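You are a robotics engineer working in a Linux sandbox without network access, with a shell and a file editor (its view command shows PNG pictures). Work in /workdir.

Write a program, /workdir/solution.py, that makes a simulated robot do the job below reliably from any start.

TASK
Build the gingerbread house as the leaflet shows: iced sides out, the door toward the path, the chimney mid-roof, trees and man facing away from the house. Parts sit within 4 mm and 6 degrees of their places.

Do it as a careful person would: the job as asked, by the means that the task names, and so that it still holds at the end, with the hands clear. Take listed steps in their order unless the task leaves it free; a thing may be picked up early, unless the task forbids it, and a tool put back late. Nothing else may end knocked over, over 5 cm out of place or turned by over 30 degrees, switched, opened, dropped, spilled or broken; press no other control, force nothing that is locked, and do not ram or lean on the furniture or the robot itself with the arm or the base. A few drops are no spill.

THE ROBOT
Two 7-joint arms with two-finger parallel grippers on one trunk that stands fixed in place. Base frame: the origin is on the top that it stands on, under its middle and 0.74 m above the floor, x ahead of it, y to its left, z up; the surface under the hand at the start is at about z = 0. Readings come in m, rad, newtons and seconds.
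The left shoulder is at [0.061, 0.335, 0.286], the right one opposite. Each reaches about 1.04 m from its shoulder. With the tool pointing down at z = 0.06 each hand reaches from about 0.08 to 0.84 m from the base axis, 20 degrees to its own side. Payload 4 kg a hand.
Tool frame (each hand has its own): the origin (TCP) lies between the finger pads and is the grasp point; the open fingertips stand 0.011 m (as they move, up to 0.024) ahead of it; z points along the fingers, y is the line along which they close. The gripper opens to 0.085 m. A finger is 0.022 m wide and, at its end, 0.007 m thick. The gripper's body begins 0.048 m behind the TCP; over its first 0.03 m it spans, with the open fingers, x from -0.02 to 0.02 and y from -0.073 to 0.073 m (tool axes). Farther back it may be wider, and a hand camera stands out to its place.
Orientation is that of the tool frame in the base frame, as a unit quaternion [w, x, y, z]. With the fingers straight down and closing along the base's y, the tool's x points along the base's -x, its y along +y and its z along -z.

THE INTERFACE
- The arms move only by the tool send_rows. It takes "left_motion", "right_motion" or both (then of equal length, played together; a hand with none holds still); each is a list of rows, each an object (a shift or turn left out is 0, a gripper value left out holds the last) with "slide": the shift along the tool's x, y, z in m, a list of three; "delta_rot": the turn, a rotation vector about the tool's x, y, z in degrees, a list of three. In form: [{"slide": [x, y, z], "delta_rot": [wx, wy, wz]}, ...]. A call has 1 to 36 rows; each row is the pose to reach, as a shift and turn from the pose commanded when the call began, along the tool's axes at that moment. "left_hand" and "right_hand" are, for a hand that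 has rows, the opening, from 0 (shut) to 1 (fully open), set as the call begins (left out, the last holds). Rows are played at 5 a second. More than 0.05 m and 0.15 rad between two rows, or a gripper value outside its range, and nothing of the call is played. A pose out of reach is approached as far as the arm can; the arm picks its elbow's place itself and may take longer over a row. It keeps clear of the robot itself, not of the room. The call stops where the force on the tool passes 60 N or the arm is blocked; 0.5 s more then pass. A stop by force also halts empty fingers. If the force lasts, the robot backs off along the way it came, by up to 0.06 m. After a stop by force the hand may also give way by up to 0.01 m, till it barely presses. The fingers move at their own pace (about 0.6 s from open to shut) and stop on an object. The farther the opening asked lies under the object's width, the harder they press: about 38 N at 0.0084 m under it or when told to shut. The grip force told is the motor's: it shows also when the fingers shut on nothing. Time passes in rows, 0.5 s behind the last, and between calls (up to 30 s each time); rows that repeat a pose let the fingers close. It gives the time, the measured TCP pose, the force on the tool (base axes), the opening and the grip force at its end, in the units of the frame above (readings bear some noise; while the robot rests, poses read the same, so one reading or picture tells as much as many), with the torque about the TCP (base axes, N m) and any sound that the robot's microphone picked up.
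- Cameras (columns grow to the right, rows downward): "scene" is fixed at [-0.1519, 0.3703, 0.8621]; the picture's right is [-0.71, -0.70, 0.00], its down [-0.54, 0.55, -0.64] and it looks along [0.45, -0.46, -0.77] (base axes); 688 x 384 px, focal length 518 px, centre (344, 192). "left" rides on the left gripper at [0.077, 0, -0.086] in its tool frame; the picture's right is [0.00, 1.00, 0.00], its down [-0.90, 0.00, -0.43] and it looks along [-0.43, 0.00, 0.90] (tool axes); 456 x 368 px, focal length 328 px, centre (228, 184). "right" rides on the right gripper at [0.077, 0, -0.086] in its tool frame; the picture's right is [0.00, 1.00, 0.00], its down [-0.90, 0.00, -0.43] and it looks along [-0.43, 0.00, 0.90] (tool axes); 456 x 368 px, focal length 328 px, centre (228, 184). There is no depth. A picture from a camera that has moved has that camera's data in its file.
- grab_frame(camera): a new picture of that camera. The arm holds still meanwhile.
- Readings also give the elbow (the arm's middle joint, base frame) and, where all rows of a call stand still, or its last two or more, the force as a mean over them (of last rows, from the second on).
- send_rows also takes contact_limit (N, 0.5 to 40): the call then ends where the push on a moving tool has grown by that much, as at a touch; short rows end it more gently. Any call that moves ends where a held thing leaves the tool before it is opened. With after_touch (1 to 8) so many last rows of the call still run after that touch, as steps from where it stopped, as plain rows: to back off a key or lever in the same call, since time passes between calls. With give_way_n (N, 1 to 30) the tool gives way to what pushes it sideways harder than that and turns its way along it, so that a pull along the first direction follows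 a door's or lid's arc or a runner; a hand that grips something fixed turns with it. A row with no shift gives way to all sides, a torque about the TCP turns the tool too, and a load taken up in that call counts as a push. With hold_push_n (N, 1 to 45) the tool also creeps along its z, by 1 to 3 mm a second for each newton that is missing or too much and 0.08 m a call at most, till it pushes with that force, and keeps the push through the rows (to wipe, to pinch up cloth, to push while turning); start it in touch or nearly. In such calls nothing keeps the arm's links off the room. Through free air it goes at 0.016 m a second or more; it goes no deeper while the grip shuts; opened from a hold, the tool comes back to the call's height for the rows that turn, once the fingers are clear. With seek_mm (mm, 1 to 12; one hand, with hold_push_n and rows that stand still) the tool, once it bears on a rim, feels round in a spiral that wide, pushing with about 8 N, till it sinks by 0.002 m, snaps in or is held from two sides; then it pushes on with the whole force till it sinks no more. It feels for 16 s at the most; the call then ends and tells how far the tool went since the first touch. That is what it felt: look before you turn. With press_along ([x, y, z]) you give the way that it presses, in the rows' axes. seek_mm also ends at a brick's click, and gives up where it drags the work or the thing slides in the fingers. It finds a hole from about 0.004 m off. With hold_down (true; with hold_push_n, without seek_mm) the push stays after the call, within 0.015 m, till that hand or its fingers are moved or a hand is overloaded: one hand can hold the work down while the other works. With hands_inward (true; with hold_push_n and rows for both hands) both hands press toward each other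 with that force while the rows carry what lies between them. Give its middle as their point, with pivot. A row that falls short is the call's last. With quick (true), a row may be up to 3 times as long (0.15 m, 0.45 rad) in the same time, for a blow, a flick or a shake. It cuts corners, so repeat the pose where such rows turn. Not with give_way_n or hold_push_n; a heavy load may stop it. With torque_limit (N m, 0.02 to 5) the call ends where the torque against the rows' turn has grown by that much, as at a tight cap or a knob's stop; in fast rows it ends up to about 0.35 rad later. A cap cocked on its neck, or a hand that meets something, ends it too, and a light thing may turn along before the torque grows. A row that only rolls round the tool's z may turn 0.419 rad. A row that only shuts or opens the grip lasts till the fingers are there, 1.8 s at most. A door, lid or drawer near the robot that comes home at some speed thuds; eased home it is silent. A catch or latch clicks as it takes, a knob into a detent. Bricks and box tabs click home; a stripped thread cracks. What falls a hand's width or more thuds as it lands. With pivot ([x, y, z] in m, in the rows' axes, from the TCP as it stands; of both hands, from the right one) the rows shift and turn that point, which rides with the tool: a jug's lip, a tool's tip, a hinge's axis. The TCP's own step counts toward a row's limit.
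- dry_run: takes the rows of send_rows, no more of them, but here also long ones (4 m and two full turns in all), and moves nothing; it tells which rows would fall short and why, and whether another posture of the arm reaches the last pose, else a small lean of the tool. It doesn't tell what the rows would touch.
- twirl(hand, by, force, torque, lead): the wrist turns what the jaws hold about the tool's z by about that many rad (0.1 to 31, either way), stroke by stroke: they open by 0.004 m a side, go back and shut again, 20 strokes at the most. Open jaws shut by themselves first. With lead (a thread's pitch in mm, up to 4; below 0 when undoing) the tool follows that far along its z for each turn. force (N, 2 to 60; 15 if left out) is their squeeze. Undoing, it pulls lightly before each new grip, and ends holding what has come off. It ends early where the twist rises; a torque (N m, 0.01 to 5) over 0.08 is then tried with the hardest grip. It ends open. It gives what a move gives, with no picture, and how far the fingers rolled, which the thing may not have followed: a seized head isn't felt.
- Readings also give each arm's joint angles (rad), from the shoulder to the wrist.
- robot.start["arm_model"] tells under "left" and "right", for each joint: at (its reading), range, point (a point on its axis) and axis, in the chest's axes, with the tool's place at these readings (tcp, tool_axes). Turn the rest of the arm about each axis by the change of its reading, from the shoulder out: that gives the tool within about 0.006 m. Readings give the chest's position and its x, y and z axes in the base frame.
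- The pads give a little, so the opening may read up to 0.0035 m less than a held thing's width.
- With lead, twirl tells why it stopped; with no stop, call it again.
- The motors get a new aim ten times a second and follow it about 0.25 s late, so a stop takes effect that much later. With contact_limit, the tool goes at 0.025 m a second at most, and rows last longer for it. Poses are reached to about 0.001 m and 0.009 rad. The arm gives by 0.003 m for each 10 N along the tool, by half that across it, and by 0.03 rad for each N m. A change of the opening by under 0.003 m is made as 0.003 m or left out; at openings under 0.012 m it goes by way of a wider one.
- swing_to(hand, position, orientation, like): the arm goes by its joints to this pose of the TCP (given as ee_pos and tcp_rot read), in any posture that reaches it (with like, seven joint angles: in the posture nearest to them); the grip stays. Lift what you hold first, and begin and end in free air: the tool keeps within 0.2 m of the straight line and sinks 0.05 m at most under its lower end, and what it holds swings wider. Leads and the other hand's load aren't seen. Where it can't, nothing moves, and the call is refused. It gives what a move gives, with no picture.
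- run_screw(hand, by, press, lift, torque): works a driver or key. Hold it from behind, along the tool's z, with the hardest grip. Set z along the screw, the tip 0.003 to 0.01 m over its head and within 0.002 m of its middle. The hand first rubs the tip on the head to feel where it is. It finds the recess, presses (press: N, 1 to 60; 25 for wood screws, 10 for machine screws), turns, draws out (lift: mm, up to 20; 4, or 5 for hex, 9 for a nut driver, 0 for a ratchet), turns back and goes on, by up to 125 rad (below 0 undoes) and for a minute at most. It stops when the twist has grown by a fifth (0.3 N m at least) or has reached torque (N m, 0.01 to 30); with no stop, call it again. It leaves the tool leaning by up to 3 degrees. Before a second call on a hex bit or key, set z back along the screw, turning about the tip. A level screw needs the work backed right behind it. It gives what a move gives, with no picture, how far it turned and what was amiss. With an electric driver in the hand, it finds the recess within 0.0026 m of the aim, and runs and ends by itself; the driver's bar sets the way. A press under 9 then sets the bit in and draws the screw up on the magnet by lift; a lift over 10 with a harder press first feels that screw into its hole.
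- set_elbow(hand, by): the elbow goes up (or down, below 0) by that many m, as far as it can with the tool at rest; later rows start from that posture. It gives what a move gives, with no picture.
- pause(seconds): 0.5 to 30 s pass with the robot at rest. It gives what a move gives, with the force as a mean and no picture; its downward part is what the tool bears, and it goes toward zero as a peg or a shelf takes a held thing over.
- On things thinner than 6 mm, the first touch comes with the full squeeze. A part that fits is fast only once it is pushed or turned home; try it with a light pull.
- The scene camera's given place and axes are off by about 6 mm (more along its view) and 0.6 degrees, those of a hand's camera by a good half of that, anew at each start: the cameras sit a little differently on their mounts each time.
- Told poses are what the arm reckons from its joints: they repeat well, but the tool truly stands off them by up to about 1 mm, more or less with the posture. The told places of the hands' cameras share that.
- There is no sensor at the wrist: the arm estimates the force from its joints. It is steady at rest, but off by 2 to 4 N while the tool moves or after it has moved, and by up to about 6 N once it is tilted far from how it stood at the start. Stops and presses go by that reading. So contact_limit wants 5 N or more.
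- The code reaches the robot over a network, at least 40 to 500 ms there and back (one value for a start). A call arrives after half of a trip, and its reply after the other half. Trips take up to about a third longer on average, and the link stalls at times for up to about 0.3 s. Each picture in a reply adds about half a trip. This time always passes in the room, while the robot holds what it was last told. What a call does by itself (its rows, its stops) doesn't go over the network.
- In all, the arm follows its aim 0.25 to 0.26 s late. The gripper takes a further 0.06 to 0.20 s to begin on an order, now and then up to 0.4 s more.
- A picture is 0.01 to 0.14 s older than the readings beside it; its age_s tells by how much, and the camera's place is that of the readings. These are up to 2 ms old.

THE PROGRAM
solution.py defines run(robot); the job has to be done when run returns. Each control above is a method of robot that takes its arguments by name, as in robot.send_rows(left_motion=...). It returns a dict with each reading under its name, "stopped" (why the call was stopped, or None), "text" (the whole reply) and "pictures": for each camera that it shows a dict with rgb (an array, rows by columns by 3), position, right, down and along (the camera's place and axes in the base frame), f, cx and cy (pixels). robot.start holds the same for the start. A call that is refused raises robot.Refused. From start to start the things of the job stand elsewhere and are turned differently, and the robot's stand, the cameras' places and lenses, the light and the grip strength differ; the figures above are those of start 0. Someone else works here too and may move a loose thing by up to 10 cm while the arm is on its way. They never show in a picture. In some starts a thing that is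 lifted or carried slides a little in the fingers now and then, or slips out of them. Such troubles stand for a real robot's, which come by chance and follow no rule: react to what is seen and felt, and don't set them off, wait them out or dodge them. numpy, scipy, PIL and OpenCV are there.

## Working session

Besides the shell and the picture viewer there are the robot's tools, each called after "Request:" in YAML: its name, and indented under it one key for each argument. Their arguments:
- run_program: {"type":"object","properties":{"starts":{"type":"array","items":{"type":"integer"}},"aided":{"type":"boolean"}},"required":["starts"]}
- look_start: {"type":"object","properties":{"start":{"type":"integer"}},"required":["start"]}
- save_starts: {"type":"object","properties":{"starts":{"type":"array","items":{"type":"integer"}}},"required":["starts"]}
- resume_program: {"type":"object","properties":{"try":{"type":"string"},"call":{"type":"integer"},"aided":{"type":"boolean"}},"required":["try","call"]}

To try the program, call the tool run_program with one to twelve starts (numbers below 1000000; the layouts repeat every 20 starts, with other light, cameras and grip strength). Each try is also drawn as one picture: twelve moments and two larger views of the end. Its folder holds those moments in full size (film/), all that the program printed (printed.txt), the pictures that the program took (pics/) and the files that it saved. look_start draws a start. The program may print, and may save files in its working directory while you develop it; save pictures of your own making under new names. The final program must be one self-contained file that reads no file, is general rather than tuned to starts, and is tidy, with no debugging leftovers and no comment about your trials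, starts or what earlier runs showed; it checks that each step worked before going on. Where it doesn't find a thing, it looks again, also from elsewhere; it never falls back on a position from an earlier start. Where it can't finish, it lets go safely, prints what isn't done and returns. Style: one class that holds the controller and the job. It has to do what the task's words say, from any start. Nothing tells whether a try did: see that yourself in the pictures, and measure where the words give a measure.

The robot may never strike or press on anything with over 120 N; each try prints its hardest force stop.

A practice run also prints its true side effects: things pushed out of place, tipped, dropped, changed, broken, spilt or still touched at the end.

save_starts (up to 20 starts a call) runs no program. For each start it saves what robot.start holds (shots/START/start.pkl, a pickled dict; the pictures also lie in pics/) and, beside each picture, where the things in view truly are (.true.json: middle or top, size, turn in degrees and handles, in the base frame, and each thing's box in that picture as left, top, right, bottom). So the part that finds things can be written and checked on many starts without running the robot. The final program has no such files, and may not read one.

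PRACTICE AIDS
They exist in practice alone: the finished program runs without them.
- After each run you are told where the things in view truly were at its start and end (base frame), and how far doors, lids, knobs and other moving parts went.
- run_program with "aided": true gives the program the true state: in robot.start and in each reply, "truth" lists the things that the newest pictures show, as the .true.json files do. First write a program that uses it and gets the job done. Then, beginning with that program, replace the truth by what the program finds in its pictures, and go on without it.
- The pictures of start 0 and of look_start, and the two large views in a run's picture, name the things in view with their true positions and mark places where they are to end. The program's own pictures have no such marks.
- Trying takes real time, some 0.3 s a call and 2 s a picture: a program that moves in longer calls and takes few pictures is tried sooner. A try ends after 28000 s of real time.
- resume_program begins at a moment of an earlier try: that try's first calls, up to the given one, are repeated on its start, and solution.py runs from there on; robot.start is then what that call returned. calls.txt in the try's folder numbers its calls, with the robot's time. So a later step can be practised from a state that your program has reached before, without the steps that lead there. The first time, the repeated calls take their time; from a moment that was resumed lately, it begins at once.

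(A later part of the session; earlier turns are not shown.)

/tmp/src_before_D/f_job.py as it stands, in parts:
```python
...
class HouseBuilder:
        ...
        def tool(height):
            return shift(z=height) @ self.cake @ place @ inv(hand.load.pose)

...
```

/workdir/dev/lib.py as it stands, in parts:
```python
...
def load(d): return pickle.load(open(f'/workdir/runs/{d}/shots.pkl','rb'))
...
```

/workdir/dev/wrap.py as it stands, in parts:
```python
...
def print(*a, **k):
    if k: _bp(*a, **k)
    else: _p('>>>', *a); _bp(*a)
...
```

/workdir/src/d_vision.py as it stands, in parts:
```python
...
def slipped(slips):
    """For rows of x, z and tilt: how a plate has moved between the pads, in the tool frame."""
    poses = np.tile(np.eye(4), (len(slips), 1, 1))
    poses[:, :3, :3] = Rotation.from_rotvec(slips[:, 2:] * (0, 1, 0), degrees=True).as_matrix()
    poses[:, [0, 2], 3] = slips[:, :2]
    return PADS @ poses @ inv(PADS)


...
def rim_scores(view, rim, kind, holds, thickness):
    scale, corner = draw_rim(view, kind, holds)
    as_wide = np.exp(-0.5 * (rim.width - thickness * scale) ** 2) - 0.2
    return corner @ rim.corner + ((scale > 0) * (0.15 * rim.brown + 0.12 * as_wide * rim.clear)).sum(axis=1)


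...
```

```bash
cd /workdir && cat > t12.py <<'E'
from dev.rp import *
import re
from multiprocessing import Pool
np.set_printoptions(precision=1,suppress=True,linewidth=220)
C=pickle.load(open('dev/rims.pkl','rb'))
def one(c):
    out=[]; N=c['noted']
    for l in c['looks']:
        v=l['view']; dx,_,dz=-v.tool[2,:3]
        near=np.mgrid[-1:1:5j,-1:1:3j,-1:1:3j].reshape(3,-1).T
        stay=(rim_scores(v,l['rim'],c['kind'],slipped(near)@N.hold,N.thickness)-(near**2*(3,2,5)).sum(1)).max()
        g=np.mgrid[-2:2:9j,0:30:16j,-16:16:17j].reshape(3,-1).T
        S=np.c_[g[:,1]*dx+g[:,0]*dz,g[:,1]*dz-g[:,0]*dx,g[:,2]]
        sc=rim_scores(v,l['rim'],c['kind'],slipped(S)@N.hold,N.thickness)
        cost=np.abs(g[:,0])+g[:,1]/15+np.abs(g[:,2])/5
        k=(sc-cost).argmax(); z=g[:,2]==0; k0=(sc-cost)[z].argmax()
        out.append((c['name'],l['i'],c['kind'],stay,(sc-cost)[z][k0]-stay,g[z][k0],(sc-cost)[k]-stay,g[k],l['line']))
    return out
with Pool(2) as p: res=[r for x in p.map(one,C) for r in x]
pickle.dump(res,open('dev/rimres.pkl','wb'))
E
time ./py t12.py; cat > t13.py <<'E'
import pickle,re,numpy as np
np.set_printoptions(precision=1,suppress=True,linewidth=220)
res=pickle.load(open('dev/rimres.pkl','rb'))
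nat=[r for r in res if r[0][:3]!='045']
print(len(nat),np.percentile([r[6] for r in nat],[50,80,90,95,98]))
for r in res:
    if r[6]>3 or r[0][:3]=='045':
        m=re.search(r'\] (\[.*?\]) sup .*? w [\d.]+ ?(.*)',r[8])
        print(r[0],r[1],r[2],'stay %.0f flat %+.1f'%(r[3],r[4]),r[5][:2],'tilt %+.1f'%r[6],r[7],'|',m and m.group(1),m and m.group(2)[:22])
E
python t13.py
```

```text
816 [ 0.1  2.1  4.3  9.3 21.2]
030_start210 32 door gable stay 62 flat +0.0 [0. 0.] tilt +4.0 [-0.5  2.  -2. ] | [0. 0. 0.] 
030_start210 33 door gable stay 59 flat +0.0 [0. 0.] tilt +3.8 [ 0.  2. -2.] | [0. 0. 0.] 
030_start210 69 tree stay 19 flat +6.5 [0. 2.] tilt +7.8 [ 0.  2. -2.] | [0.5 2.  0. ] 
030_start210 70 tree stay 23 flat +5.9 [0. 2.] tilt +7.7 [ 0.  2. -2.] | [0.5 2.  0. ] 
030_start211 16 wall stay 53 flat +7.1 [-1.  4.] tilt +8.5 [0.5 6.  4. ] | [0. 0. 0.] 
030_start211 24 wall stay 55 flat +3.9 [-1.5  4. ] tilt +3.9 [-1.5  4.   0. ] | [0. 0. 0.] 
030_start211 40 window gable stay 57 flat +0.0 [0. 0.] tilt +3.4 [-0.5  4.  -2. ] | [0. 0. 0.] 
030_start211 41 window gable stay 55 flat +0.0 [0. 0.] tilt +3.7 [-0.5  6.  -2. ] | [0. 0. 0.] 
030_start211 117 man stay 23 flat +3.5 [-2.  6.] tilt +7.5 [ 0.  8. -4.] | [0. 0. 0.] 
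030_start212 31 door gable stay 36 flat +1.5 [ 0. 14.] tilt +3.6 [-0.5  4.  10. ] | [ 9. -8.  0.] 
030_start212 84 tree stay 14 flat +16.5 [0. 4.] tilt +16.5 [0. 4. 0.] | [1.5 3.  0. ] 
030_start212 85 tree stay 15 flat +19.1 [0. 4.] tilt +19.1 [0. 4. 0.] | [1.5 3.  0. ] 
030_start212 103 man stay 21 flat +2.6 [0. 8.] tilt +7.6 [-0.5  8.  -4. ] | [0. 0. 0.] 
030_start215 16 wall stay 53 flat +3.6 [-1.5  4. ] tilt +3.6 [-1.5  4.   0. ] | [0. 0. 0.] 
030_start215 31 door gable stay 55 flat +0.0 [0. 0.] tilt +3.4 [-0.5 10.   8. ] | [0. 0. 0.] 
030_start215 32 door gable stay 46 flat +4.0 [-1.5  8. ] tilt +8.2 [-1.5  8.  -6. ] | [-2. 10.  0.] 
030_start215 33 door gable stay 45 flat +3.5 [-2. 10.] tilt +7.1 [-1.5  8.  -4. ] | [-2. 10.  0.] 
030_start215 64 door gable stay 41 flat +1.7 [0. 2.] tilt +3.6 [ 0.5  0.  -4. ] | [0. 0. 0.] 
030_start216 16 wall stay 63 flat +3.8 [-1.5  4. ] tilt +3.8 [-1.5  4.   0. ] | [0. 0. 0.] 
030_start216 32 door gable stay 59 flat +0.0 [0. 0.] tilt +4.1 [0. 8. 8.] | [0. 0. 0.] 
030_start217 15 wall stay 22 flat +25.1 [-0.5 16. ] tilt +27.0 [-1. 14.  4.] | [ 4.5 15.   0. ] 
030_start217 16 wall stay 26 flat +30.6 [-1.5 16. ] tilt +30.6 [-1.5 16.   0. ] | [ 4.5 15.   0. ] 
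030_start217 17 wall stay 28 flat +32.0 [-1.5 16. ] tilt +32.3 [-2. 14.  2.] | [ 4.5 15.   0. ] 
030_start217 32 door gable stay 41 flat +0.0 [0. 0.] tilt +4.0 [-1.  4. -4.] | [0. 0. 0.] 
030_start217 33 door gable stay 41 flat +2.7 [-1.  6.] tilt +4.4 [-1.5  6.  -6. ] | [0. 0. 0.] 
030_start217 40 window gable stay 42 flat +0.0 [0. 0.] tilt +3.8 [-0.5  4.  -4. ] | [0. 0. 0.] 
030_start217 82 tree stay 20 flat +13.2 [0. 4.] tilt +13.2 [0. 4. 0.] | [1. 4. 0.] 
030_start217 83 tree stay 24 flat +6.9 [0. 4.] tilt +7.8 [-1.  4. -2.] | [1. 4. 0.] 
030_start218 23 wall stay 37 flat +11.2 [-0.5  6. ] tilt +11.2 [-0.5  6.   0. ] | [-0.5  7.   0. ] 
030_start218 24 wall stay 36 flat +21.4 [-0.5 10. ] tilt +21.4 [-0.5 10.   0. ] | [-0.5 10.   0. ] 
030_start218 25 wall stay 36 flat +20.7 [-0.5 10. ] tilt +20.7 [-0.5 10.   0. ] | [-0.5 10.   0. ] 
030_start218 32 door gable stay 49 flat +8.1 [0. 4.] tilt +10.6 [0. 4. 2.] | [0. 4. 0.] 
030_start218 33 door gable stay 52 flat +7.3 [0. 4.] tilt +8.3 [ 0.5  2.  -2. ] | [0. 4. 0.] 
031_start211 16 wall stay 54 flat +4.7 [-1.  2.] tilt +5.1 [-0.5  4.  -2. ] | [-1.5  5.   0. ] ERR [-1.6  0.6 -6. ] y
031_start211 17 wall stay 57 flat +5.2 [-1.  2.] tilt +5.2 [-1.  2.  0.] | [-1.5  5.   0. ] ERR [-0.8  0.4 -5.3] y
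031_start211 24 wall stay 52 flat +3.0 [-2.  4.] tilt +3.0 [-2.  4.  0.] | [0. 0. 0.] ERR [-0.6 -0.4 -0.7] y
031_start211 32 door gable stay 34 flat +4.9 [0. 4.] tilt +4.9 [0. 4. 0.] | [0. 4. 0.] ERR [-0.8 -0.6 -3.7] y
031_start211 115 man stay 24 flat +2.4 [-0.5  4. ] tilt +3.8 [ 0.5  8.  -4. ] | [0. 0. 0.] ERR [-0.5  0.7 -0.4] y
031_start211 116 man stay 26 flat +3.2 [-0.5  4. ] tilt +3.2 [ 0. 10.  2.] | [0. 0. 0.] ERR [-0.   1.2 -0.3] y
031_start213 16 wall stay 41 flat +4.9 [-2.  4.] tilt +4.9 [-2.  4.  0.] | [0. 0. 0.] ERR [-0.4  0.7 -0.6] y
031_start213 17 wall stay 48 flat +3.5 [-2.  4.] tilt +3.5 [-2.  4.  0.] | [0. 0. 0.] ERR [-0.4  0.8 -0.7] y
031_start213 24 wall stay 50 flat +3.8 [-2.  4.] tilt +3.8 [-2.  4.  0.] | [0. 0. 0.] ERR [-1.1  0.1 -0. ] y
031_start215 16 wall stay 48 flat +5.2 [-2.  6.] tilt +5.2 [-2.  6.  0.] | [0. 0. 0.] ERR [-0.7 -0.   0.3] y
031_start215 17 wall stay 52 flat +3.2 [-1.  2.] tilt +3.2 [-1.  2.  0.] | [0. 0. 0.] ERR [-0.4  0.2 -0.4] y
031_start215 32 door gable stay 55 flat +0.0 [0. 0.] tilt +3.4 [-0.5  2.  -2. ] | [0. 0. 0.] ERR [-1.8 -0.  -0.9] y
031_start215 40 window gable stay 48 flat +0.1 [-0.5  6. ] tilt +5.9 [-0.5  4.  -4. ] | [0. 0. 0.] ERR [-1.3  1.3  0.2] y
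031_start215 41 window gable stay 47 flat +2.0 [-1.  6.] tilt +6.9 [-0.5  4.  -2. ] | [0. 0. 0.] ERR [-1.2  0.6 -0.3] y
031_start219 40 window gable stay 47 flat +0.3 [0.5 0. ] tilt +4.1 [-0.5  4.  -4. ] | [0. 0. 0.] ERR [0.  0.3 0.2] yaw 
032_start220 16 wall stay 48 flat +5.8 [-1.5  4. ] tilt +5.8 [-1.5  4.   0. ] | [0. 0. 0.] 
032_start220 39 window gable stay 27 flat +30.5 [ 0.5 18. ] tilt +30.5 [ 0.5 18.   0. ] | [ 0. 18.  0.] 
032_start220 40 window gable stay 15 flat +34.7 [ 0. 24.] tilt +34.8 [ 0. 24. -2.] | [ 0.5 23.   0. ] 
032_start220 41 window gable stay 12 flat +36.4 [ 0. 24.] tilt +36.4 [ 0. 24.  0.] | [ 0.5 23.   0. ] 
032_start222 17 wall stay 50 flat +3.7 [-1.  2.] tilt +3.7 [-1.  2.  0.] | [0. 0. 0.] 
032_start222 24 wall stay 53 flat +8.4 [-1.  4.] tilt +8.4 [-1.  4.  0.] | [-0.5  3.   0. ] 
032_start222 25 wall stay 52 flat +11.2 [-1.  4.] tilt +11.2 [-1.  4.  0.] | [-0.5  3.   0. ] 
032_start222 77 tree stay 11 flat +17.0 [0.5 6. ] tilt +17.0 [0.5 6.  0. ] | [0. 7. 0.] 
032_start222 78 tree stay 14 flat +17.6 [0.5 6. ] tilt +17.6 [0.5 6.  0. ] | [0. 7. 0.] 
032_start222 79 tree stay 14 flat +17.5 [0.5 6. ] tilt +17.5 [0.5 6.  0. ] | [0. 7. 0.] 
032_start222 80 tree stay 14 flat +17.1 [0.5 6. ] tilt +17.1 [0.5 6.  0. ] | [0. 7. 0.] 
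032_start224 15 wall stay 32 flat +30.2 [-1. 16.] tilt +30.2 [-1. 16.  0.] | [-0.5 14.   0. ] 
032_start224 16 wall stay 29 flat +36.5 [-1.5 16. ] tilt +36.5 [-1.5 16.   0. ] | [-0.5 14.   0. ] 
032_start224 17 wall stay 33 flat +38.1 [-1. 16.] tilt +38.1 [-1. 16.  0.] | [-0.5 14.   0. ] 
032_start224 40 window gable stay 42 flat +10.8 [-0.5  4. ] tilt +11.0 [-1.  8. -4.] | [0. 3. 0.] 
032_start224 41 window gable stay 47 flat +8.1 [-0.5  4. ] tilt +8.1 [-0.5  4.   0. ] | [0. 3. 0.] 
032_start226 16 wall stay 69 flat +3.8 [0. 2.] tilt +3.8 [0. 2. 0.] | [0. 0. 0.] 
032_start226 17 wall stay 75 flat +3.0 [0. 2.] tilt +3.0 [0. 2. 0.] | [0. 0. 0.] 
032_start227 16 wall stay 55 flat +3.6 [-1.  2.] tilt +5.8 [-1.  0. -2.] | [0. 0. 0.] 
032_start227 17 wall stay 56 flat +4.7 [-1.  2.] tilt +6.3 [-1.  0. -2.] | [0. 0. 0.] 
032_start228 15 wall stay 48 flat +4.3 [0. 2.] tilt +4.3 [0. 2. 0.] | [0. 0. 0.] 
032_start228 16 wall stay 50 flat +8.9 [-1.  4.] tilt +8.9 [-1.  4.  0.] | [-0.5  3.   0. ] 
032_start228 17 wall stay 57 flat +8.3 [-1.  4.] tilt +8.3 [-1.  4.  0.] | [-0.5  3.   0. ] 
032_start228 40 window gable stay 43 flat +16.4 [0. 6.] tilt +16.4 [0. 6. 0.] | [0. 5. 0.] 
032_start228 41 window gable stay 44 flat +17.2 [0. 6.] tilt +17.2 [0. 6. 0.] | [0. 5. 0.] 
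032_start228 68 tree stay 3 flat +15.6 [ 0. 20.] tilt +15.6 [ 0. 20.  0.] | [ 5. 19.  0.] 
032_start228 69 tree stay 3 flat +27.9 [ 0. 20.] tilt +27.9 [ 0. 20.  0.] | [ 5. 19.  0.] 
032_start228 70 tree stay 6 flat +27.6 [ 0. 20.] tilt +27.6 [ 0. 20.  0.] | [ 5. 19.  0.] 
032_start228 71 tree stay 5 flat +27.2 [-0.5 20. ] tilt +27.2 [-0.5 20.   0. ] | [ 5. 19.  0.] 
032_start229 16 wall stay 51 flat +8.3 [1. 4.] tilt +8.3 [1. 4. 0.] | [0.5 4.  0. ] 
032_start229 17 wall stay 57 flat +5.7 [1.5 2. ] tilt +6.1 [ 0.5  0.  -4. ] | [0.5 4.  0. ] 
032_start229 33 door gable stay 58 flat +0.0 [0. 0.] tilt +4.1 [-0.5  2.  -2. ] | [0. 0. 0.] 
032_start229 70 tree stay 23 flat +5.7 [0.5 2. ] tilt +6.9 [ 0.  2. -2.] | [0.5 2.  0. ] 
032_start229 71 tree stay 24 flat +6.9 [-0.5  2. ] tilt +8.1 [ 0.  2. -2.] | [0.5 2.  0. ] 
032_start229 72 tree stay 25 flat +7.1 [-0.5  2. ] tilt +8.3 [ 0.  2. -2.] | [0.5 2.  0. ] 
032_start229 73 tree stay 26 flat +6.8 [-0.5  2. ] tilt +8.1 [ 0.  2. -2.] | [0.5 2.  0. ] 
036_start120 185 tree stay 20 flat +22.6 [ 1.5 22. ] tilt +24.3 [ 1.5 22.   2. ] | [-2.5 20.   0. ] ERR [0.5 1.  0.8] yaw 
036_start120 246 man stay 18 flat +8.7 [-2.  4.] tilt +10.5 [-1.  2. -6.] | [0.5 3.  0. ] ERR [ 0.5  1.8 -1.3] y
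036_start120 247 man stay 21 flat +4.0 [-1.5  4. ] tilt +7.8 [-1.  2. -6.] | [0.5 3.  0. ] ERR [ 0.9  1.3 -2. ] y
036_start122 164 man stay 40 flat +0.0 [0. 0.] tilt +4.1 [-1.  2.  2.] | [0. 0. 0.] ERR [-1.5  0.9 -1. ] y
036_start122 165 man stay 42 flat +0.0 [0. 0.] tilt +3.2 [-1.  2.  2.] | [0. 0. 0.] ERR [-1.7  0.8 -0.3] y
036_start124 16 wall stay 57 flat +3.6 [-1.  2.] tilt +3.6 [-1.  2.  0.] | [0. 0. 0.] ERR [ 1.1 -0.3 -0.3] y
036_start124 17 wall stay 61 flat +3.0 [-1.  2.] tilt +3.0 [-1.  2.  0.] | [0. 0. 0.] ERR [ 1.1 -0.4 -0.5] y
036_start127 24 wall stay 48 flat +3.1 [-1.  2.] tilt +3.1 [-1.  2.  0.] | [0. 0. 0.] ERR [ 0.6  0.2 -0.4] y
036_start127 46 window gable stay 24 flat +7.2 [0. 4.] tilt +8.4 [ 0.  6. -2.] | [0. 3. 0.] ERR [1.3 0.5 1. ] yaw 
036_start127 47 window gable stay 43 flat +9.9 [0.5 4. ] tilt +11.7 [ 0.5  4.  -2. ] | [0. 3. 0.] ERR [ 2.  -0.7  0.8] y
036_start127 48 window gable stay 40 flat +9.9 [0. 4.] tilt +11.2 [ 0.  6. -2.] | [0. 3. 0.] ERR [1.6 0.  0.6] yaw 
036_start127 129 man stay -7 flat +21.2 [ 0. 26.] tilt +22.3 [ 1. 28. 12.] | [ 6.5 24.   0. ] ERR [ 1.1 34.6 48.2] y
036_start127 144 man stay 8 flat +4.4 [0. 4.] tilt +4.4 [0. 4. 0.] | [0. 0. 0.] ERR [ 0.8 -0.3  0.4] y
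036_start131 16 wall stay 55 flat +5.5 [0. 6.] tilt +5.5 [0. 6. 0.] | [0. 0. 0.] ERR [ 1.1  0.9 -0.5] y
036_start131 24 wall stay 48 flat +4.7 [-2.  4.] tilt +4.7 [-2.  4.  0.] | [0. 0. 0.] ERR [ 0.5  0.6 -0.2] y
036_start135 15 wall stay 51 flat +3.9 [-0.5  2. ] tilt +3.9 [-0.5  2.   0. ] | [0. 0. 0.] ERR [-0.3  0.5 -1. ] y
036_start135 16 wall stay 47 flat +8.1 [-2.  4.] tilt +8.1 [-2.  4.  0.] | [-2.5  4.   0. ] ERR [ 2.8  1.4 -4.3] y
036_start135 17 wall stay 54 flat +6.1 [-2.  4.] tilt +6.1 [-2.  4.  0.] | [-2.5  4.   0. ] ERR [ 2.6  1.  -4.6] y
036_start135 33 door gable stay 58 flat +0.5 [-1.  4.] tilt +3.9 [-0.5  2.  -4. ] | [0. 0. 0.] ERR [ 1.2  1.3 -0.2] y
036_start138 32 door gable stay 48 flat +0.0 [0. 0.] tilt +3.4 [-0.5  4.  -4. ] | [0. 0. 0.] ERR [-0.4  1.5 -0.5] y
041_start141 47 wall stay 24 flat +7.7 [-0.5  6. ] tilt +22.0 [  2.   6. -16.] | [0. 0. 0.] ERR [-0.4 -0.2 -0.8] y
041_start141 48 wall stay 33 flat +9.5 [2. 6.] tilt +14.1 [ 0.5  6.  -2. ] | [2. 6. 0.] ERR [ 1.6 -0.9 -7.5] y
041_start141 49 wall stay 32 flat +6.2 [1.5 6. ] tilt +12.5 [ 0.  6. -2.] | [2. 6. 0.] ERR [ 1.8 -0.8 -6.7] y
041_start143 128 man stay 29 flat +3.5 [-1.5  2. ] tilt +3.5 [-1.5  2.   0. ] | [0. 0. 0.] ERR [-1.1  1.9 -0.4] y
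041_start145 118 tree stay 6 flat +9.3 [ 0. 18.] tilt +10.6 [ 0.  8. 12.] | [ 0. 18.  0.] ERR [ 0.7 -1.9 -0.6] y
041_start145 119 tree stay 4 flat +18.4 [ 0.5 22. ] tilt +18.4 [ 0.5 22.   0. ] | [ 0. 23.  0.] ERR [ 0.2 -0.9 -1.8] y
041_start145 120 tree stay 0 flat +18.7 [ 0.5 22. ] tilt +18.7 [ 0.5 22.   0. ] | [ 0. 23.  0.] ERR [-0.1 -1.3 -1.2] y
041_start146 16 wall stay 55 flat +3.2 [-0.5  4. ] tilt +6.3 [-0.5  8.  -4. ] | [0. 0. 0.] ERR [ 1.2 -0.5  0.2] y
041_start146 17 wall stay 56 flat +5.3 [-0.5  4. ] tilt +5.3 [-0.5  4.   0. ] | [0. 0. 0.] ERR [ 0.7  0.2 -0.4] y
041_start149 16 wall stay 49 flat +5.9 [-2.  4.] tilt +5.9 [-2.  4.  0.] | [0. 0. 0.] ERR [-0.4  0.3 -0.1] y
041_start149 17 wall stay 57 flat +3.9 [-2.  4.] tilt +3.9 [-2.  4.  0.] | [0. 0. 0.] ERR [ 0.2  0.6 -0.4] y
041_start150 16 wall stay 62 flat +4.9 [-1.  2.] tilt +4.9 [-1.  2.  0.] | [0. 0. 0.] ERR [ 1.1 -0.3 -0.1] y
041_start150 17 wall stay 65 flat +3.0 [-1.  2.] tilt +3.8 [0. 4. 2.] | [0. 0. 0.] ERR [ 0.7 -1.1 -0.3] y
041_start150 32 door gable stay 29 flat +16.5 [0. 6.] tilt +20.4 [-0.5 10.  -6. ] | [0. 5. 0.] ERR [ 0.6 -0.6 -0.1] y
041_start150 33 door gable stay 28 flat +17.9 [-0.5  6. ] tilt +22.6 [ 0.  8. -4.] | [0. 5. 0.] ERR [ 0.5 -0.4 -0.9] y
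041_start150 112 man stay 39 flat +1.0 [-2.  2.] tilt +3.5 [-1.  0. -2.] | [0. 0. 0.] ERR [ 0.7 -1.9 -0.7] y
041_start150 113 man stay 40 flat +1.5 [-2.  2.] tilt +3.4 [-0.5  2.   4. ] | [0. 0. 0.] ERR [ 1.  -1.3 -0.5] y
041_start153 15 wall stay 55 flat +3.2 [-0.5  2. ] tilt +3.2 [-0.5  2.   0. ] | [0. 0. 0.] ERR [ 0.1  0.1 -0.9] y
041_start153 17 wall stay 60 flat +3.1 [-1.5  2. ] tilt +3.1 [-1.5  2.   0. ] | [0. 0. 0.] ERR [-0.2  0.8 -1. ] y
041_start153 25 wall stay 62 flat +3.1 [-1.5  2. ] tilt +3.1 [-1.5  2.   0. ] | [0. 0. 0.] ERR [-0.3  0.6 -0.5] y
041_start156 24 wall stay 50 flat +3.5 [-1.5  2. ] tilt +3.5 [-1.5  2.   0. ] | [0. 0. 0.] ERR [-1.  1.  0.] yaw 
041_start156 25 wall stay 56 flat +3.4 [-1.5  2. ] tilt +3.4 [-1.5  2.   0. ] | [0. 0. 0.] ERR [-0.7  0.2  0.2] y
045_start160 15 wall stay 24 flat +21.5 [ 0.5 16. ] tilt +25.6 [-0.5 14.   4. ] | [0. 0. 0.] ERR [ 0.2 -0.  12. ] y
045_start160 16 wall stay 25 flat +23.2 [-1.5 18. ] tilt +37.6 [-1. 12. 10.] | [ 0. 13.  0.] ERR [ 1.4  0.2 -1.3] y
045_start160 25 wall stay 24 flat +18.1 [-0.5 26. ] tilt +30.2 [-2. 24.  4.] | [0. 0. 0.] ERR [-0.2  1.1 24. ] y
045_start160 26 wall stay 27 flat +19.8 [-0.5 16. ] tilt +31.9 [-0.5 24.   4. ] | [-0.5 18.   1. ] ERR [-0.3 -1.1  5.8] y
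045_start160 35 door gable stay 14 flat +13.5 [ 2. 22.] tilt +19.0 [0.5 8.  6. ] | [0. 0. 0.] ERR [-0.8 -0.4 18. ] y
045_start160 36 door gable stay 17 flat +10.8 [ 0. 14.] tilt +19.2 [2. 6. 6.] | [ 0. 15.  0.] ERR [-0.7  2.3  3.1] y
045_start160 45 window gable stay 22 flat +11.2 [ 0. 30.] tilt +11.2 [ 0. 30.  0.] | [-5. 29.  0.] ERR [-0.6  1.4 -1.8] y
045_start160 89 tree stay 9 flat +1.4 [ 0. 30.] tilt +5.0 [ 0. 28. -6.] | [0. 0. 0.] ERR [-0.6 -3.7 21.8] y
045_start160 90 tree stay 4 flat +16.4 [-0.5 24. ] tilt +19.9 [ 0. 26. -4.] | [ 6. 22.  0.] ERR [-0.5 -0.8  4.1] y
045_start160 99 tree stay 6 flat +9.9 [ 0. 18.] tilt +10.5 [ 0. 24. 16.] | [ 0. 18.  0.] ERR [-0.9 -0.1 -0.7] y
045_start160 108 man stay 8 flat +7.9 [ 0. 14.] tilt +10.8 [0.5 4.  6. ] | [ 0. 14.  0.] ERR [-0.8  0.7 -2.5] y
045_start165 15 wall stay 34 flat +24.5 [-1. 20.] tilt +25.9 [ 0.5 18.   4. ] | [-5. 18.  0.] ERR [-1.6 -0.6 -0.1] y
045_start165 24 wall stay 27 flat +28.3 [-1. 18.] tilt +28.3 [-1. 18.  0.] | [ 0. 15.  0.] ERR [-0.9 -0.2  1.2] y
045_start165 33 door gable stay 25 flat +29.4 [ 0. 14.] tilt +29.4 [ 0. 14.  0.] | [ 0. 15.  0.] ERR [-1.7 -0.9 -0.2] y
045_start165 42 window gable stay 43 flat +6.8 [ 0. 10.] tilt +17.5 [ 0.5 12.  -8. ] | [-1.  9.  0.] ERR [-1.7 -3.2  2.4] y
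045_start165 43 window gable stay 30 flat +12.3 [-0.5  6. ] tilt +22.6 [-0.5 14.  -8. ] | [-1. 12.  0.] ERR [-2.2  2.5  2.9] y
045_start165 73 tree stay 1 flat +17.3 [-1. 22.] tilt +18.0 [ 0.5 20.  -2. ] | [ 5. 20.  0.] ERR [-0.2 -1.4  0.1] y
045_start165 82 tree stay 4 flat +5.7 [ 0. 16.] tilt +10.1 [ 0. 10.  6.] | [0. 0. 0.] ERR [-1.4  0.3 11.8] y
045_start165 83 tree stay 7 flat +11.9 [ 0. 24.] tilt +18.4 [ 0. 12.  8.] | [0. 0. 0.] ERR [-2.  1. 11.] yaw 
045_start165 84 tree stay 12 flat +5.9 [0. 8.] tilt +17.0 [ 0. 12. 10.] | [ 7. -2.  0.] ERR [-2.1 -5.7 12.8] y
045_start165 85 tree stay 10 flat +5.6 [ 0. 10.] tilt +15.8 [ 0.5  8.  16. ] | [ 7. -2.  0.] ERR [-1.9 -3.9 11. ] y
045_start165 105 tree stay 19 flat +10.1 [-2.  8.] tilt +16.1 [-1.5 12.   6. ] | [-4.5  7.   0. ] ERR [-2.  -0.9  1.8] y
045_start165 121 tree stay 22 flat +23.7 [ 0. 12.] tilt +23.7 [ 0. 12.  0.] | [ 5.5 11.   0. ] ERR [-2.  -0.2  0.8] y
045_start165 137 tree stay 19 flat +5.4 [1.5 4. ] tilt +8.7 [ 1.5  8.  -4. ] | [-2.5  4.   0. ] ERR [ 0.2 -0.5  5.3] y
045_start167 15 wall stay 31 flat +11.4 [ 2. 10.] tilt +17.7 [ 0.5 12.  -2. ] | [-0.5 11.   0. ] ERR [1.  0.5 0.4] yaw 
045_start167 25 wall stay 24 flat +19.7 [-1.5 16. ] tilt +25.1 [-1. 14. 12.] | [-2. 26.  0.] ERR [ 1.4 -5.2 -6.6] y
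045_start167 34 door gable stay 20 flat +23.6 [ 0.5 26. ] tilt +27.8 [-2. 22.  6.] | [ 3. 27.  0.] ERR [ 2.1 -1.2 -3.4] y
045_start167 43 window gable stay 24 flat +20.4 [ 0. 18.] tilt +29.4 [-2. 16.  8.] | [ 2.5 18.   0. ] ERR [ 2.2  0.6 -2.6] y
045_start167 76 tree stay 11 flat +4.9 [-1.  4.] tilt +5.3 [ 1. 30. -8.] | [0. 3. 0.] ERR [ 0.9 -4.6 19.9] y
045_start167 77 tree stay 4 flat +18.0 [-0.5 20. ] tilt +22.8 [  0.5  24.  -10. ] | [ 4.5 20.   0. ] ERR [ 2.6 -0.2  3.4] y
045_start167 88 tree stay 9 flat +10.4 [ 1. 14.] tilt +11.3 [ 0. 16.  2.] | [ 0.5 15.   0. ] ERR [ 1.  -0.6 -0.4] y
045_start167 97 man stay 5 flat +15.7 [-0.5 16. ] tilt +20.6 [-0.5 16.   6. ] | [ 6. 14.  0.] ERR [ 0.8 -1.4  2. ] y
045_start171 15 wall stay 34 flat +18.8 [ 0. 18.] tilt +19.4 [ 0. 24.  2.] | [-4.5 17.   0. ] ERR [0.8 0.5 2.8] yaw 
045_start171 26 wall stay 29 flat +23.2 [ 0. 24.] tilt +24.7 [-1.5 26.  -2. ] | [ 0.5 24.   0. ] ERR [0.8 1.1 2.3] yaw 
045_start171 35 door gable stay 20 flat +21.7 [ 0. 22.] tilt +27.8 [-0.5 24.   2. ] | [ 0. 23.  0.] ERR [ 0.8  0.5 -1.5] y
045_start171 48 window gable stay 21 flat +34.6 [ 0. 24.] tilt +34.6 [ 0. 24.  0.] | [-0.5 24.   0. ] ERR [ 1.4 -1.2 -0.6] y
045_start171 78 tree stay 4 flat +4.3 [ 2. 30.] tilt +6.6 [-0.5 24.  14. ] | [10.5 27.   0. ] ERR [0.2 4.7 7.2] yaw 
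045_start171 87 tree stay 4 flat +6.4 [0. 6.] tilt +12.5 [ 0.5  8.  12. ] | [1.5 6.  0. ] ERR [ 0.3 -0.6  5. ] y
045_start171 88 tree stay 14 flat +2.0 [ 0. 24.] tilt +10.1 [ 0.5 10.  10. ] | [1.5 6.  0. ] ERR [0.9 0.1 5.1] yaw 
045_start171 89 tree stay 10 flat +6.3 [2. 6.] tilt +18.2 [ 1. 10. 12.] | [1.5 6.  0. ] ERR [0.1 0.7 5.9] yaw 
045_start171 100 man stay 13 flat +3.6 [-0.5  4. ] tilt +8.9 [0. 4. 6.] | [0. 0. 0.] ERR [ 0.4 -0.1 12.2] y
045_start171 101 man stay 8 flat +15.8 [ 0. 14.] tilt +17.1 [ 2. 10. -8.] | [0. 0. 0.] ERR [ 0.7 -1.1 11.4] y
045_start171 102 man stay 12 flat +18.0 [ 0. 14.] tilt +20.2 [ 1. 12. -4.] | [ 0. 14.  0.] ERR [ 0.5 -1.  -1.6] y
real	1m27.269s
user	2m38.980s
sys	0m9.744s
```

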